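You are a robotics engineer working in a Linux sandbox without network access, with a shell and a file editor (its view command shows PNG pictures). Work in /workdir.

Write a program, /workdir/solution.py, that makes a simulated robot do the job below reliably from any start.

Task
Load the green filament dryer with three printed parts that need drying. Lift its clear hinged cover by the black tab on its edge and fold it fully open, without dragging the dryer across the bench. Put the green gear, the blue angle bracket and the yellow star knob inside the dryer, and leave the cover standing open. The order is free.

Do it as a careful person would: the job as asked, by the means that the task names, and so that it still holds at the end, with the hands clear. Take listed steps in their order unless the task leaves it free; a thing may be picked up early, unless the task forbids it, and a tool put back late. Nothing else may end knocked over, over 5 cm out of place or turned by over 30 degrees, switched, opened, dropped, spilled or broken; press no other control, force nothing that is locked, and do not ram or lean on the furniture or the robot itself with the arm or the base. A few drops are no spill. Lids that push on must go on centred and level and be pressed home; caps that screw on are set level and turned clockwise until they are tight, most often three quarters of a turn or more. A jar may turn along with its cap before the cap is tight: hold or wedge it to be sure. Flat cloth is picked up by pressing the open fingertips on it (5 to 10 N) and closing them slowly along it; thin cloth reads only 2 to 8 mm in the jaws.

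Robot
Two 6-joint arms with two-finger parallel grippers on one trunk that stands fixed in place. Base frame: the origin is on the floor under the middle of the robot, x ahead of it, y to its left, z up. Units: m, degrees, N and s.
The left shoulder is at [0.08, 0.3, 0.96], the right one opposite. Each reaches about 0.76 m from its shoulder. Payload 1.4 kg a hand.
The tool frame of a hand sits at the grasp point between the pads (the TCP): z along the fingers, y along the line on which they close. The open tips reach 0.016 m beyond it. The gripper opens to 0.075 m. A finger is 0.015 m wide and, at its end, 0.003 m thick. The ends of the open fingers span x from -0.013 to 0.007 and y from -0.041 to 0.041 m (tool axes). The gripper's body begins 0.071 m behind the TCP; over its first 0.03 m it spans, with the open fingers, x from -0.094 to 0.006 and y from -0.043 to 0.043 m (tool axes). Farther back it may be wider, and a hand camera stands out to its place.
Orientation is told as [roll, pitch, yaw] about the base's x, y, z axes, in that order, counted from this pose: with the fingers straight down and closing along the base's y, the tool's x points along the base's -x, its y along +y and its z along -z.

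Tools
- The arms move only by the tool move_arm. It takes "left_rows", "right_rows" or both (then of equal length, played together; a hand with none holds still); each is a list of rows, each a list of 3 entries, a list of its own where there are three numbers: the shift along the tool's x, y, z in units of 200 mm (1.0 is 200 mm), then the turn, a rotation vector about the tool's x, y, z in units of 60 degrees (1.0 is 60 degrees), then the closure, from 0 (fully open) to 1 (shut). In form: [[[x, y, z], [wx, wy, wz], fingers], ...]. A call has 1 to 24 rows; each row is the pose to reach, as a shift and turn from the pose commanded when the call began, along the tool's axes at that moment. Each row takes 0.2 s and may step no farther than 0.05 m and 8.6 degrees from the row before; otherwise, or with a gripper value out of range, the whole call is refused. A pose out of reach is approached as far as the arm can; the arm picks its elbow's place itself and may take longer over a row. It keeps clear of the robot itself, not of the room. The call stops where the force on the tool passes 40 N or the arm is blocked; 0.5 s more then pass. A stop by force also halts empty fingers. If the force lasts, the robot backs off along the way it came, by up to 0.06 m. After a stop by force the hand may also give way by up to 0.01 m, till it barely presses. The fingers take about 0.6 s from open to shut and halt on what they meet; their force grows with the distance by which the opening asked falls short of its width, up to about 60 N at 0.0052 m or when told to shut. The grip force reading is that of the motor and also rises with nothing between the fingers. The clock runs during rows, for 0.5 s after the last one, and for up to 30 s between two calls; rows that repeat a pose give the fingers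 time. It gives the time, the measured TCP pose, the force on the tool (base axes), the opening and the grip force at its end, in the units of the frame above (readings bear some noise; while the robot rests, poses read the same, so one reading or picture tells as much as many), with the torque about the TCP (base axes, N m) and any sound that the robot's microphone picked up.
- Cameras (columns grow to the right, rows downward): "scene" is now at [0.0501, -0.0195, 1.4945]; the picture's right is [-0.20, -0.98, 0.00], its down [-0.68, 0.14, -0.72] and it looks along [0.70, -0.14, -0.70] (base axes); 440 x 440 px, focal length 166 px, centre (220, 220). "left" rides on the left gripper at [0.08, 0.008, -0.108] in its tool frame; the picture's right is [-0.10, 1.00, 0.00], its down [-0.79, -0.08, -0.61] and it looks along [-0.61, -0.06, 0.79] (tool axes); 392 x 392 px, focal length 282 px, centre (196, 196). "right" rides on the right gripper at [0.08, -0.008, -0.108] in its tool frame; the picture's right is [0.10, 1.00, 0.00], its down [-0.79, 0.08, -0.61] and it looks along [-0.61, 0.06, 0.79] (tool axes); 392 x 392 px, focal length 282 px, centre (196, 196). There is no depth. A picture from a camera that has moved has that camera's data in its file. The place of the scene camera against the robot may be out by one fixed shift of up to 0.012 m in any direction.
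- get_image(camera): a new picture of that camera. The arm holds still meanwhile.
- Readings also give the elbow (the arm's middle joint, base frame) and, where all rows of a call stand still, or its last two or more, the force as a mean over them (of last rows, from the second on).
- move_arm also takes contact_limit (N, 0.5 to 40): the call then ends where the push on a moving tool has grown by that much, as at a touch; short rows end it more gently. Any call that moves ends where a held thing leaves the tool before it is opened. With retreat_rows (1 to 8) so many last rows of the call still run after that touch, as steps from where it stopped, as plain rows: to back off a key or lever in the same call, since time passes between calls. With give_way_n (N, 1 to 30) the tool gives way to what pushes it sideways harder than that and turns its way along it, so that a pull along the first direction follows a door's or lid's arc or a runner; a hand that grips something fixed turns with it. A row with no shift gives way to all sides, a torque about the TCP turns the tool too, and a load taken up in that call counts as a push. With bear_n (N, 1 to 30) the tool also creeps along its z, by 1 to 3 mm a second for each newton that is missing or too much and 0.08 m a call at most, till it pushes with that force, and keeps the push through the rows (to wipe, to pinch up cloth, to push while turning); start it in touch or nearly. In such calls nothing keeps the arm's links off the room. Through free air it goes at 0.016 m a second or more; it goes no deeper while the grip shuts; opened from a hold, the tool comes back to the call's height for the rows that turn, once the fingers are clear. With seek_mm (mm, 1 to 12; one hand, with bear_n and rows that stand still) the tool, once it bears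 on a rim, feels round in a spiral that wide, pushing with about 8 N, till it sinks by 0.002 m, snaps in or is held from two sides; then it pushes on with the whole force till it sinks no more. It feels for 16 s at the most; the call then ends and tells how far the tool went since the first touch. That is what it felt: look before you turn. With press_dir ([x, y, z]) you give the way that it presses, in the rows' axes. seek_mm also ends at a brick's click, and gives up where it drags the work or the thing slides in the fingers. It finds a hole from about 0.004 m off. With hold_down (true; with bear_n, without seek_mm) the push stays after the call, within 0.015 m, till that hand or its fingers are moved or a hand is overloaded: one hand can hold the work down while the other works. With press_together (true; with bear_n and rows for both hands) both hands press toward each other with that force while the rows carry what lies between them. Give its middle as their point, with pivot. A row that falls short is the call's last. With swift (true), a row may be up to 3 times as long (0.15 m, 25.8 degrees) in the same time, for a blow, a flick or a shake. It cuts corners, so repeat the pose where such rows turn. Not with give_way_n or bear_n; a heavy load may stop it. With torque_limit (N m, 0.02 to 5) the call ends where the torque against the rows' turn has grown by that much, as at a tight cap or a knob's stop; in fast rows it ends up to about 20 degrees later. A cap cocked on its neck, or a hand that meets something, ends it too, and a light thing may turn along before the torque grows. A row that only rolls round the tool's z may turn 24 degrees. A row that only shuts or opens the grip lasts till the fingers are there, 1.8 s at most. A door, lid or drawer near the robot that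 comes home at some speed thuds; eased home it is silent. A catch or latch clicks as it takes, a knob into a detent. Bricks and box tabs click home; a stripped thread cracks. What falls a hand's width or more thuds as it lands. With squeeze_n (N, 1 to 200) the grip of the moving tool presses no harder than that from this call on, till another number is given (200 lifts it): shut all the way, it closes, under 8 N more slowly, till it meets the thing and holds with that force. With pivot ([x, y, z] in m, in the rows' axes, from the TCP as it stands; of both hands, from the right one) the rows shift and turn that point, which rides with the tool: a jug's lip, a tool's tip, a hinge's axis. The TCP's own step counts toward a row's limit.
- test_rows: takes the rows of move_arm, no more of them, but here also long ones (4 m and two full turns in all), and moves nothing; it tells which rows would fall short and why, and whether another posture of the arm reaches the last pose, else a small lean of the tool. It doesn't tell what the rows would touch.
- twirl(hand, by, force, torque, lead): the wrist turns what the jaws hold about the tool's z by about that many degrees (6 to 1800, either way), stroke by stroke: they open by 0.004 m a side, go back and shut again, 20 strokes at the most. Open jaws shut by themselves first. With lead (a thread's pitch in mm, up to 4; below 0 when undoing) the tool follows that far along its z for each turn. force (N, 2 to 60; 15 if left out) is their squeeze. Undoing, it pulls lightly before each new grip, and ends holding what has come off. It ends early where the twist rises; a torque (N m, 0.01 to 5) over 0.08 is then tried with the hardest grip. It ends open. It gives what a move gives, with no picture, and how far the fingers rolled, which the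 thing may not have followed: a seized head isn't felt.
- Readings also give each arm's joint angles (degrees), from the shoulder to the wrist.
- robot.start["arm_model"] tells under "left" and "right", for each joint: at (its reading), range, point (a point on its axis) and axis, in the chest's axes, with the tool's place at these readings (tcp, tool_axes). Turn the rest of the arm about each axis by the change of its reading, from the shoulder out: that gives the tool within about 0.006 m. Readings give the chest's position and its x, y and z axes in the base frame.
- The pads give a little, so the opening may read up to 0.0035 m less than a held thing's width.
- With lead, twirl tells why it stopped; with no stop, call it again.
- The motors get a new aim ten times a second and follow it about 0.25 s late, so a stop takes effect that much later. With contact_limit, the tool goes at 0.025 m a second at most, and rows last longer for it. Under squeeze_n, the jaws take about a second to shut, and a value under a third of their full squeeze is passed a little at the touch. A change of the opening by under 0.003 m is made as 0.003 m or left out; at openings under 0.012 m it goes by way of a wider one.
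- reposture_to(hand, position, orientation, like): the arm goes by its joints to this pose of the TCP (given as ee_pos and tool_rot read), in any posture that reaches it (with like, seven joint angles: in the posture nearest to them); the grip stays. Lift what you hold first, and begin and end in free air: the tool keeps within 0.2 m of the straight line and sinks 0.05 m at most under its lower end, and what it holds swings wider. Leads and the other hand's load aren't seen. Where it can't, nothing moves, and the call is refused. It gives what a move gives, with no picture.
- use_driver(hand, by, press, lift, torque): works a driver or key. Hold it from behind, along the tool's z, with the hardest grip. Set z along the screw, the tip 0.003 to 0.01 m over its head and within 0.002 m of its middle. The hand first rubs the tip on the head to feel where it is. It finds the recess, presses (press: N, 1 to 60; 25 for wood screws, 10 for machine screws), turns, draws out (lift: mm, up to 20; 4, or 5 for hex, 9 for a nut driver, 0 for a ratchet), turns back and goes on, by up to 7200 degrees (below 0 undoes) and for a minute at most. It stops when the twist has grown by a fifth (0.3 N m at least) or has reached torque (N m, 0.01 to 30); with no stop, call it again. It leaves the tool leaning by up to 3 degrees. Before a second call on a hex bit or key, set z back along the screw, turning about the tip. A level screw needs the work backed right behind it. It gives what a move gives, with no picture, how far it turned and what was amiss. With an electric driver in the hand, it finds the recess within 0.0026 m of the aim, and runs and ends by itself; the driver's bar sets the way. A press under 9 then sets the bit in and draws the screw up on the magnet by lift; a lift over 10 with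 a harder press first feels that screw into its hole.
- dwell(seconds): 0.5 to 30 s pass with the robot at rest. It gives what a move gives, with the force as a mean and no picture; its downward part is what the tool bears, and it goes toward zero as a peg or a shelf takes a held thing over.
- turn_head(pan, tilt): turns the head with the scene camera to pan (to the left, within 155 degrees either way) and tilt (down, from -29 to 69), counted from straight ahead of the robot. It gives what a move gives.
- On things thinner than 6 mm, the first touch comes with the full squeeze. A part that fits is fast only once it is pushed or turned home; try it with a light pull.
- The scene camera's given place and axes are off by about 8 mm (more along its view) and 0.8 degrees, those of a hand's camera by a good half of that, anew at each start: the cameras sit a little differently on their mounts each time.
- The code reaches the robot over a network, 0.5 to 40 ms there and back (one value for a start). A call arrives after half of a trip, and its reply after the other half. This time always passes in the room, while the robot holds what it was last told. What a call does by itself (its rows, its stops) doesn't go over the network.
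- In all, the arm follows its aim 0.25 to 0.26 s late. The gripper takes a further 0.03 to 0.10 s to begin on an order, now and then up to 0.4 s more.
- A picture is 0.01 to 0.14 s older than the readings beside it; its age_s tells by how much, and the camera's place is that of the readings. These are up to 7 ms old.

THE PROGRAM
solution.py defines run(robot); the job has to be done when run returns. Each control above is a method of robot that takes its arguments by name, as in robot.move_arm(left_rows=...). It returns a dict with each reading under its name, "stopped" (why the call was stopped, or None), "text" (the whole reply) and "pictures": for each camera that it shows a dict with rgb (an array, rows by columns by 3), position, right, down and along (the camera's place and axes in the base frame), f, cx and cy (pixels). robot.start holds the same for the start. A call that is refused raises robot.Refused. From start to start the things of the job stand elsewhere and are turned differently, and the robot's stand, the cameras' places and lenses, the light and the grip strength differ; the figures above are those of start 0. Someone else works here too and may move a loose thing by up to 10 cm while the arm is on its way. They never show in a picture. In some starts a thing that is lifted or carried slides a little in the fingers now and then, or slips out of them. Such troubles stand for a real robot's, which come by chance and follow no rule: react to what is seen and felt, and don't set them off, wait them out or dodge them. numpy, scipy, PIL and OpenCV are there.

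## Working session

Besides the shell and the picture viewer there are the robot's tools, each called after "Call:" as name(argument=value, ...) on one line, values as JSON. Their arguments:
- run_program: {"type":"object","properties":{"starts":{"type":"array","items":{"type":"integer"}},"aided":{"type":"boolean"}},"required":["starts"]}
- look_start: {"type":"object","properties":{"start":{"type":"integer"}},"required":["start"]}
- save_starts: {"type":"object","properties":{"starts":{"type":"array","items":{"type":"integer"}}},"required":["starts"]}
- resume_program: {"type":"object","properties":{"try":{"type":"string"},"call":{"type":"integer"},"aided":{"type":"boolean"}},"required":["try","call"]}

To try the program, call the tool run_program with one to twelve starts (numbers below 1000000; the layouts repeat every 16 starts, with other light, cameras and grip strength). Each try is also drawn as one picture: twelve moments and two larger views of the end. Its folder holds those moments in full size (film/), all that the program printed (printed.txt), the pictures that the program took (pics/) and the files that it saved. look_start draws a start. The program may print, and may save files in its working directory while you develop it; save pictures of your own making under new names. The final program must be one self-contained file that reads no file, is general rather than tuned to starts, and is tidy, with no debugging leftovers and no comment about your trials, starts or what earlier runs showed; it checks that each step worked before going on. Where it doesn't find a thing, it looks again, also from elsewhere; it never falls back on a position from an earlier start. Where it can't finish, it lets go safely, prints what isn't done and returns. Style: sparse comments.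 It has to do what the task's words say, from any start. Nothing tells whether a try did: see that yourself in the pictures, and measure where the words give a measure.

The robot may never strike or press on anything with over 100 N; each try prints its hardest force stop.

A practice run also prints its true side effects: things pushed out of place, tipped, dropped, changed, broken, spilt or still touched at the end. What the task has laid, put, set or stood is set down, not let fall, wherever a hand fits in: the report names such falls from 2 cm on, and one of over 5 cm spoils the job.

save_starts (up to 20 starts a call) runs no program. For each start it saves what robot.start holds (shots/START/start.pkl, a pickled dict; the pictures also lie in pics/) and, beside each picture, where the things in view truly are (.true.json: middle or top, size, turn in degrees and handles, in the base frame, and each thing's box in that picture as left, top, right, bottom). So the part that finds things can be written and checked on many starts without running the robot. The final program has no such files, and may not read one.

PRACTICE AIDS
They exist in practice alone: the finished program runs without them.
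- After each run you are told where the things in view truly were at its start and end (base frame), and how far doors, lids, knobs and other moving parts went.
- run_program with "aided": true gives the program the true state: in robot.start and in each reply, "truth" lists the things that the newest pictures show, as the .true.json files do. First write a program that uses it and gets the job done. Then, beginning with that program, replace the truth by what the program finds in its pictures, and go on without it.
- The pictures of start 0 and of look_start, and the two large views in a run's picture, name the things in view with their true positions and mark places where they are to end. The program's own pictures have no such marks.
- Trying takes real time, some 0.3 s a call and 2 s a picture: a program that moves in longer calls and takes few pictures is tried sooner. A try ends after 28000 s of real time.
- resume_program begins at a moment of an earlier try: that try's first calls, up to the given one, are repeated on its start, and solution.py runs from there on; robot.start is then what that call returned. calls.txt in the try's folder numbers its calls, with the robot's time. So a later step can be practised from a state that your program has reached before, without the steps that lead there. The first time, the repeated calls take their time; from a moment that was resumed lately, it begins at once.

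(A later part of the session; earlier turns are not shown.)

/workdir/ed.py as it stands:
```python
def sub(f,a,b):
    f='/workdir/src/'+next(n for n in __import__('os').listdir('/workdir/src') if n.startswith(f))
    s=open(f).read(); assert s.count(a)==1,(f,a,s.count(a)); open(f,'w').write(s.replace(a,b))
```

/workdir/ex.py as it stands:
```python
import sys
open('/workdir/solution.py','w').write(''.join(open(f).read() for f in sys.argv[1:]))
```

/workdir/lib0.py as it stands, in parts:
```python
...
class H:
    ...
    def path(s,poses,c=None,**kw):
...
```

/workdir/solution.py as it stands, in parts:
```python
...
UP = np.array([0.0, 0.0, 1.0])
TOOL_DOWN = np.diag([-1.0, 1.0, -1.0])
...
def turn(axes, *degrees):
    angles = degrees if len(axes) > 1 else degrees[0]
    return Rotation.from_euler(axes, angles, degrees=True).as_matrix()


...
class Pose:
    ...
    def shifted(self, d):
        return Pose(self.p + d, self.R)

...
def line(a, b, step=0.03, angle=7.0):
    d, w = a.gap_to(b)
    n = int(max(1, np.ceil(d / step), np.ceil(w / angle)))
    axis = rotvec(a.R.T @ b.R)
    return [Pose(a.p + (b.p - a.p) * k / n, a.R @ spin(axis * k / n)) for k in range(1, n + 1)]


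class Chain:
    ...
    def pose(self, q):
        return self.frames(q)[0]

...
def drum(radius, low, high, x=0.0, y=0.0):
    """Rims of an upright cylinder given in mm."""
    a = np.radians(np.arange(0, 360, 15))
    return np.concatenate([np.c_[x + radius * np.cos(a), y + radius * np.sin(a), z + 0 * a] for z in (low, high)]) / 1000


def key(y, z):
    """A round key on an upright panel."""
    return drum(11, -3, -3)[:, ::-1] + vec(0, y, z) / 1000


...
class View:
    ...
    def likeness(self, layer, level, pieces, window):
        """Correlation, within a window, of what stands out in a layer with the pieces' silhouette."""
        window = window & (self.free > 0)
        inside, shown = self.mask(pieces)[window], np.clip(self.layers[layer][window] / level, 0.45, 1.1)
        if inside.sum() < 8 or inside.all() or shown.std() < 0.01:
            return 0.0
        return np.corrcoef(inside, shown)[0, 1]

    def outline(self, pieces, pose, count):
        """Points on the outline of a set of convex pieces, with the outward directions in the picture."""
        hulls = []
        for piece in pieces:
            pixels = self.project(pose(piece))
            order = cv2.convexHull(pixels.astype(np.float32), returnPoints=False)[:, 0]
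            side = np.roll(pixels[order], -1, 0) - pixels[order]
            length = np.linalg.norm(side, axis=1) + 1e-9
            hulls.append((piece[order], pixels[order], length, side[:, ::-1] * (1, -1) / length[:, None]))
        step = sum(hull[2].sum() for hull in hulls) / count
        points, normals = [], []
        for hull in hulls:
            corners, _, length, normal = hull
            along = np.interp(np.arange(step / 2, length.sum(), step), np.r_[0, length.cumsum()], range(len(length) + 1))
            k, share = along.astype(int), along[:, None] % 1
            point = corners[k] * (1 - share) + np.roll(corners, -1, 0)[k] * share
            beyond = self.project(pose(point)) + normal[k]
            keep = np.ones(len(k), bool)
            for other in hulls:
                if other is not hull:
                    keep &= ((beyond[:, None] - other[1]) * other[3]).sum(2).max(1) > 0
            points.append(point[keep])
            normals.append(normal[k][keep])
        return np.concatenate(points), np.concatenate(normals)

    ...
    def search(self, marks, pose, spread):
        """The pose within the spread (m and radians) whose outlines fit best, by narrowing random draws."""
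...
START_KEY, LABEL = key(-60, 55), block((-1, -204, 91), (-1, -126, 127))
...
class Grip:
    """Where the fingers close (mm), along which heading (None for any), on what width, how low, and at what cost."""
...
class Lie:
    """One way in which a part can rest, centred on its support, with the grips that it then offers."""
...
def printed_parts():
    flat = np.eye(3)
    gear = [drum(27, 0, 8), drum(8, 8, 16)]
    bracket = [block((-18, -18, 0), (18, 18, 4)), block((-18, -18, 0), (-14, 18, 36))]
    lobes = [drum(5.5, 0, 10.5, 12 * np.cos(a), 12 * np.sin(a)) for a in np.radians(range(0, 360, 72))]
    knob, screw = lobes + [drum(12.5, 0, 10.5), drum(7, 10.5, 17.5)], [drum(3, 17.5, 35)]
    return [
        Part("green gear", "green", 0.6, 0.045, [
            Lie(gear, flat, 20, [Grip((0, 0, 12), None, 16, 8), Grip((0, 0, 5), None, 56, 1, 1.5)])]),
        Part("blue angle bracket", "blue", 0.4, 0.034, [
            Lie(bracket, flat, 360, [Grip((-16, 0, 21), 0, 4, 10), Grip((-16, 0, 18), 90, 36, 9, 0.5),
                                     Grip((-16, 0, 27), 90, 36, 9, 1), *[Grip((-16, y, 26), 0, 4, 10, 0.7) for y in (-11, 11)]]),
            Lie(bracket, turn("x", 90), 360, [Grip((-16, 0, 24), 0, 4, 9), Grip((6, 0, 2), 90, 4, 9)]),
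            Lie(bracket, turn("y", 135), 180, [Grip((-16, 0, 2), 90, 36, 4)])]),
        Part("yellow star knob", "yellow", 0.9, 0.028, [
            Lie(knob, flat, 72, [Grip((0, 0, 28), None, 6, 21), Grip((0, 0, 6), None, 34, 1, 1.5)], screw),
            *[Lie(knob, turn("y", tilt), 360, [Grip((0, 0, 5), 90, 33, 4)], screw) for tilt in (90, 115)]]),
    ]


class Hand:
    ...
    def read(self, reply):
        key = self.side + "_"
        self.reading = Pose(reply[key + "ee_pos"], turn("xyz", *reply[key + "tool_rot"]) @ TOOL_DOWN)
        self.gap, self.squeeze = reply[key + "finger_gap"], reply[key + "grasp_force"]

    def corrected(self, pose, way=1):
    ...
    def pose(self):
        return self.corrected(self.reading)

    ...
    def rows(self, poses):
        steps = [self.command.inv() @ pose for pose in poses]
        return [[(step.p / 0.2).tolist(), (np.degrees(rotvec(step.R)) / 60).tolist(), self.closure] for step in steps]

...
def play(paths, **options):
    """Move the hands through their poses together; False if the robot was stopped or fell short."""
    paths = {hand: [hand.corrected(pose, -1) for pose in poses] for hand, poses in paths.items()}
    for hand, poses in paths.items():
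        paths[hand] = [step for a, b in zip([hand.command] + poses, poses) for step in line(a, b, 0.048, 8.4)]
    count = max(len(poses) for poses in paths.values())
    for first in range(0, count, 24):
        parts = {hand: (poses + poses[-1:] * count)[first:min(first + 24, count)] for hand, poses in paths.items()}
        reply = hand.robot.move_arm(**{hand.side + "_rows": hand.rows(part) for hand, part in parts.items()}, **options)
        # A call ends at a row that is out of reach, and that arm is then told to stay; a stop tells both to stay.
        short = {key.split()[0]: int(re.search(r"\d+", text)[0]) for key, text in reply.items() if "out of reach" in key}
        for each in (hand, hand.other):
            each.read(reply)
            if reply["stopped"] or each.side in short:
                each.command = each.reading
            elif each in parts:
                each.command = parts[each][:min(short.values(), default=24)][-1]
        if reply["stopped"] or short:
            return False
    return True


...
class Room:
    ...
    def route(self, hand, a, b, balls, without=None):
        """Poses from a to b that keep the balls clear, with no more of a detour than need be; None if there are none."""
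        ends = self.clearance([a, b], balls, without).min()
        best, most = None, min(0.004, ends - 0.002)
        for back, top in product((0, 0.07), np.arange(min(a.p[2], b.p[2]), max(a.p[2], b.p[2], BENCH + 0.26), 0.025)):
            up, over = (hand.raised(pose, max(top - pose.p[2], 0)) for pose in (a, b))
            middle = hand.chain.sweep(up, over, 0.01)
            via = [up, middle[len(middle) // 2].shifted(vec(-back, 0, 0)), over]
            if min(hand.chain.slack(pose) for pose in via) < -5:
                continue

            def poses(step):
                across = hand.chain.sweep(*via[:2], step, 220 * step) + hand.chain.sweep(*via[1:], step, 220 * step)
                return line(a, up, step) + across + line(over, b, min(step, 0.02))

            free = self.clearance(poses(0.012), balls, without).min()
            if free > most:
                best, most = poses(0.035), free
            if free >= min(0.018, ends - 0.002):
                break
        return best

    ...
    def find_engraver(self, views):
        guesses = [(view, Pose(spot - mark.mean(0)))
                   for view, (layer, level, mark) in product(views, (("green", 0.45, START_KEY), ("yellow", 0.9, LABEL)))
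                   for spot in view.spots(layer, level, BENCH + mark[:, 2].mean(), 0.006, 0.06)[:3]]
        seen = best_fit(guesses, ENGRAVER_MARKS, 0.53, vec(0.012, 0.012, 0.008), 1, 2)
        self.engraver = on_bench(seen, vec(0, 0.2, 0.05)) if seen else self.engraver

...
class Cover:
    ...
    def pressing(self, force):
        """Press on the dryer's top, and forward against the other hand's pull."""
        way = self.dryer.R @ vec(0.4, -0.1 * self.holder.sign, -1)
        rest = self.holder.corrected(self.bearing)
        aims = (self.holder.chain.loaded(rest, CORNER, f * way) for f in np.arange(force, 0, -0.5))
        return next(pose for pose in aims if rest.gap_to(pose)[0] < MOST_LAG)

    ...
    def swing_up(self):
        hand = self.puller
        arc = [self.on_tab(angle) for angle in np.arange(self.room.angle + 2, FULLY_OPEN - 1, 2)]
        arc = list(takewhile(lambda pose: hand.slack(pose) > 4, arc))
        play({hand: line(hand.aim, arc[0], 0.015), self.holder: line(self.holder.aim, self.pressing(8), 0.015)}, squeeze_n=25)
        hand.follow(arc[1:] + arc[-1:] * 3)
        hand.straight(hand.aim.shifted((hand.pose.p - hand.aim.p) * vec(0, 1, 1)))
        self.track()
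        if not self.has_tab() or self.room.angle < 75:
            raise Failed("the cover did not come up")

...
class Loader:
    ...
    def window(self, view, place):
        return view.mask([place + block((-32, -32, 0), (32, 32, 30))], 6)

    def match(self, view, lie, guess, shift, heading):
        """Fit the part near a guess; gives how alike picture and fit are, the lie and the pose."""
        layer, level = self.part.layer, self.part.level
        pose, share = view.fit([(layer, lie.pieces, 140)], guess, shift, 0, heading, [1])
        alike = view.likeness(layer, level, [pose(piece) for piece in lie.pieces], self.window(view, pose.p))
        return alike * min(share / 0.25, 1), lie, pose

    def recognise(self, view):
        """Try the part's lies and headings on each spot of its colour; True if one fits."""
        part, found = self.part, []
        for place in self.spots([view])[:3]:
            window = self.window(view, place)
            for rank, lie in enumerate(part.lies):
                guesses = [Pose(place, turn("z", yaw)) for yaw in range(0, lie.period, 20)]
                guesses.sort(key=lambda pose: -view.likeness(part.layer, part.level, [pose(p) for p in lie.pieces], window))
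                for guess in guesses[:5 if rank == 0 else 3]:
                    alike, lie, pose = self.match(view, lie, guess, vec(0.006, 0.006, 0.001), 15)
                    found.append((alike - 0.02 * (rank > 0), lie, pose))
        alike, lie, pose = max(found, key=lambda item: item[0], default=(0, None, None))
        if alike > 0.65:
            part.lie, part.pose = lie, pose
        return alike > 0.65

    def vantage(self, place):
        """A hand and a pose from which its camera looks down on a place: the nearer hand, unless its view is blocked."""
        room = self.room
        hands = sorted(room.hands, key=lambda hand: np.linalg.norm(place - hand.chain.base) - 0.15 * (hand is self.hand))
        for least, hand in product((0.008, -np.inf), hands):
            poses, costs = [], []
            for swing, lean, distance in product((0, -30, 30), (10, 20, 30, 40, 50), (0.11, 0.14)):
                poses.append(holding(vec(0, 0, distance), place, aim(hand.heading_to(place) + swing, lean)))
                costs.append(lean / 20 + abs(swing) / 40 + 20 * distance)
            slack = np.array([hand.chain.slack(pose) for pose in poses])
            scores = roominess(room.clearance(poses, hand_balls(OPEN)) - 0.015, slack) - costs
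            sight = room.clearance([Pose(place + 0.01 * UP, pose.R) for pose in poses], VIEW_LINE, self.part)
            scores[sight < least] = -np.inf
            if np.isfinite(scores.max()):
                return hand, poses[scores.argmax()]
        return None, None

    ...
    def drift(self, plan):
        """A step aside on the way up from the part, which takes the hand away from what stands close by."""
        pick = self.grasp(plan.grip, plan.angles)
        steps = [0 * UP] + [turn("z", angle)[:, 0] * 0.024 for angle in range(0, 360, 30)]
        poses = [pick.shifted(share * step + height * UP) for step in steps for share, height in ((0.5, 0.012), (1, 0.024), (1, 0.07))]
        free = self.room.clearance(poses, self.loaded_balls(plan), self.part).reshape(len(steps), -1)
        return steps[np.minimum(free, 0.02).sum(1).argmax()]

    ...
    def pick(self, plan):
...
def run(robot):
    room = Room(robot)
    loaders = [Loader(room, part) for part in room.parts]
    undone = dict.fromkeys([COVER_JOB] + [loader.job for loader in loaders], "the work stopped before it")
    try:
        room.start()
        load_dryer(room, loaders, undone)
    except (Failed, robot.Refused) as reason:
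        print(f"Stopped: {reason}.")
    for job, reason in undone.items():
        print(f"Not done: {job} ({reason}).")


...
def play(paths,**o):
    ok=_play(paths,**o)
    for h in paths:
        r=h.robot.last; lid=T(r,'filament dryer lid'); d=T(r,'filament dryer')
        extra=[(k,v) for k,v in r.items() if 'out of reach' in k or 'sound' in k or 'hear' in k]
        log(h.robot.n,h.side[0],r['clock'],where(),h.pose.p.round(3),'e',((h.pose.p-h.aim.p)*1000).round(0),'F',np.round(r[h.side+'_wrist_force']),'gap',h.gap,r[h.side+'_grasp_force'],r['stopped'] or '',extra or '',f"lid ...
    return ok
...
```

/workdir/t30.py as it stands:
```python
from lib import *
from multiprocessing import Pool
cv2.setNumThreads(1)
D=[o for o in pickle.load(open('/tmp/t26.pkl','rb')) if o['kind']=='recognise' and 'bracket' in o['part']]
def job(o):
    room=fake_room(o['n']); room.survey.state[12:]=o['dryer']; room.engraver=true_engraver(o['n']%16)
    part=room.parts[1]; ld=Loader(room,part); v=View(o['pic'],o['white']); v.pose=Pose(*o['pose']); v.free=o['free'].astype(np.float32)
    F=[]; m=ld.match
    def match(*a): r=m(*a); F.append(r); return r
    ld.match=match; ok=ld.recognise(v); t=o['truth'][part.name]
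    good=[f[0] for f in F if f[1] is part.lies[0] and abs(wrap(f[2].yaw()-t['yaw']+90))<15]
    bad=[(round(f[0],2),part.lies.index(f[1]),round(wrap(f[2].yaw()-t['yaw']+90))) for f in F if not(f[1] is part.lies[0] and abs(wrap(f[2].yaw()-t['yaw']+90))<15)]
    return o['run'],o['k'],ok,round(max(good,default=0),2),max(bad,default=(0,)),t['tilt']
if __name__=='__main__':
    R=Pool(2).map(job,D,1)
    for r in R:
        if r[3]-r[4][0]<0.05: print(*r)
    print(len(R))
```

```bash
cd /workdir; cat > /tmp/e.py <<'E'
import sys; sys.path.insert(0,'/workdir')
from ed import sub
sub('b','''    return np.concatenate([np.c_[x + radius * np.cos(a), y + radius * np.sin(a), z + 0 * a] for z in (low, high)]) / 1000
''','''    return np.array([(x + radius * np.cos(a), y + radius * np.sin(a), z) for z in (low, high) for a in angles]) / 1000
''')
sub('b','''    a = np.radians(np.arange(0, 360, 15))
''','''    angles = np.radians(np.arange(0, 360, 15))
''')
sub('b','''            along = np.interp(np.arange(step / 2, length.sum(), step), np.r_[0, length.cumsum()], range(len(length) + 1))
''','''            run_up = np.r_[0, length.cumsum()]
            along = np.interp(np.arange(step / 2, run_up[-1], step), run_up, range(len(run_up)))
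''')
sub('c','''            Lie(bracket, flat, 360, [Grip((-16, 0, 21), 0, 4, 10), Grip((-16, 0, 18), 90, 36, 9, 0.5),
                                     Grip((-16, 0, 27), 90, 36, 9, 1), *[Grip((-16, y, 26), 0, 4, 10, 0.7) for y in (-11, 11)]]),
''','''            Lie(bracket, flat, 360, [Grip((-16, 0, 21), 0, 4, 10),
                                     Grip((-16, 0, 18), 90, 36, 9, 0.5), Grip((-16, 0, 27), 90, 36, 9, 1),
                                     Grip((-16, -11, 26), 0, 4, 10, 0.7), Grip((-16, 11, 26), 0, 4, 10, 0.7)]),
''')
sub('d','''        reply = hand.robot.move_arm(**{hand.side + "_rows": hand.rows(part) for hand, part in parts.items()}, **options)
''','''        rows = {hand.side + "_rows": hand.rows(part) for hand, part in parts.items()}
        try:
            reply = hand.robot.move_arm(**rows, **options)
        except hand.robot.Refused:
            return False
''')
sub('d','''        short = {key.split()[0]: int(re.search(r"\\d+", text)[0]) for key, text in reply.items() if "out of reach" in key}
''','''        short = {name.split()[0]: int(re.search(r"\\d+", reply[name])[0]) for name in reply if "out of reach" in name}
''')
sub('d','''        key = self.side + "_"
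        self.reading = Pose(reply[key + "ee_pos"], turn("xyz", *reply[key + "tool_rot"]) @ TOOL_DOWN)
        self.gap, self.squeeze = reply[key + "finger_gap"], reply[key + "grasp_force"]
''','''        side = self.side
        self.reading = Pose(reply[side + "_ee_pos"], turn("xyz", *reply[side + "_tool_rot"]) @ TOOL_DOWN)
        self.gap, self.squeeze = reply[side + "_finger_gap"], reply[side + "_grasp_force"]
''')
sub('e','''"""Poses from a to b that keep the balls clear, with no more of a detour than need be; None if there are none."""''','''"""Poses from a to b that keep the balls clear with the least detour; None if there are none."""''')
sub('e','''        guesses = [(view, Pose(spot - mark.mean(0)))
                   for view, (layer, level, mark) in product(views, (("green", 0.45, START_KEY), ("yellow", 0.9, LABEL)))
''','''        signs = ("green", 0.45, START_KEY), ("yellow", 0.9, LABEL)
        guesses = [(view, Pose(spot - mark.mean(0))) for view, (layer, level, mark) in product(views, signs)
''')
sub('f','''        play({hand: line(hand.aim, arc[0], 0.015), self.holder: line(self.holder.aim, self.pressing(8), 0.015)}, squeeze_n=25)
''','''        ease_off = line(self.holder.aim, self.pressing(8), 0.015)
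        play({hand: line(hand.aim, arc[0], 0.015), self.holder: ease_off}, squeeze_n=25)
''')
sub('g','''                guesses.sort(key=lambda pose: -view.likeness(part.layer, part.level, [pose(p) for p in lie.pieces], window))
''','''                guesses.sort(key=lambda pose: -view.likeness(part.layer, part.level, map(pose, lie.pieces), window))
''')
sub('g','''        alike = view.likeness(layer, level, [pose(piece) for piece in lie.pieces], self.window(view, pose.p))
''','''        alike = view.likeness(layer, level, map(pose, lie.pieces), self.window(view, pose.p))
''')
sub('g','''        """A hand and a pose from which its camera looks down on a place: the nearer hand, unless its view is blocked."""
        room = self.room
        hands = sorted(room.hands, key=lambda hand: np.linalg.norm(place - hand.chain.base) - 0.15 * (hand is self.hand))
''','''        """A hand and a pose from which it looks down on a place: the nearer hand, unless its view is blocked."""
        room = self.room
        hands = sorted(room.hands, key=lambda h: np.linalg.norm(place - h.chain.base) - 0.15 * (h is self.hand))
''')
sub('g','''        poses = [pick.shifted(share * step + height * UP) for step in steps for share, height in ((0.5, 0.012), (1, 0.024), (1, 0.07))]
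''','''        stages = (0.5, 0.012), (1, 0.024), (1, 0.07)
        poses = [pick.shifted(share * step + height * UP) for step in steps for share, height in stages]
''')
sub('h','''    except (Failed, robot.Refused) as reason:''','''    except (Failed, robot.Refused) as reason:''')
E
python3 /tmp/e.py; awk 'length>120 {print FILENAME":"FNR": "length": "$0}' src/*.py; python3 ex.py src/*.py; python3 -c "import solution"; grep -n "#" solution.py; python3 t30.py | tail -3
```

```text
12:JOINT_SPRING = np.array([80.0, 80.0, 80.0, 10.0, 10.0, 10.0])  # N m per radian
340:# Finger sections in mm: height along the tool's z, front and back edge in x, thickness.
345:# The dryer's frame sits under the middle of its front face, x to the back; the cover's on the hinge.
355:ON_CATCH, FULLY_OPEN = 2.5, 98.0  # degrees; a cover that has not clicked shut lies on its catch
358:# The dryer's neighbours on the bench, which the hands have to keep clear of.
585:        # A call ends at a row that is out of reach, and that arm is then told to stay; a stop tells both to stay.
816:PINCH = vec(-0.003, 0, 0.008)  # tool point that holds the tab
817:CORNER = vec(0.004, 0, 0.015)  # lowest corner of a leaning hand's fingertips
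822:MOST_LAG = 0.102  # an arm that trails its aim by more is stopped as blocked
1011:NIP = vec(0, 0, 0.011)  # tool point that holds a part
1014:VIEW_LINE = np.outer(np.arange(0.03, 0.15, 0.012), [0.33, 0, -0.94, 0])  # from a thing ahead of the tool to the camera
1016:EMPTY = 0.0008  # fingers that close further hold nothing
1017:CARRY = DECK + 0.025  # of a carried part's foot above the bench
1019:# How a part is taken (the hand's yaw, lean and side tilt), its pose in the hand, and the hand's pose in the well.
036_start279 30 True 0.88 (np.float64(0.89), 1, -7) 0
036_start289 25 True 0.95 (np.float64(0.93), 1, 0) 0
45
```

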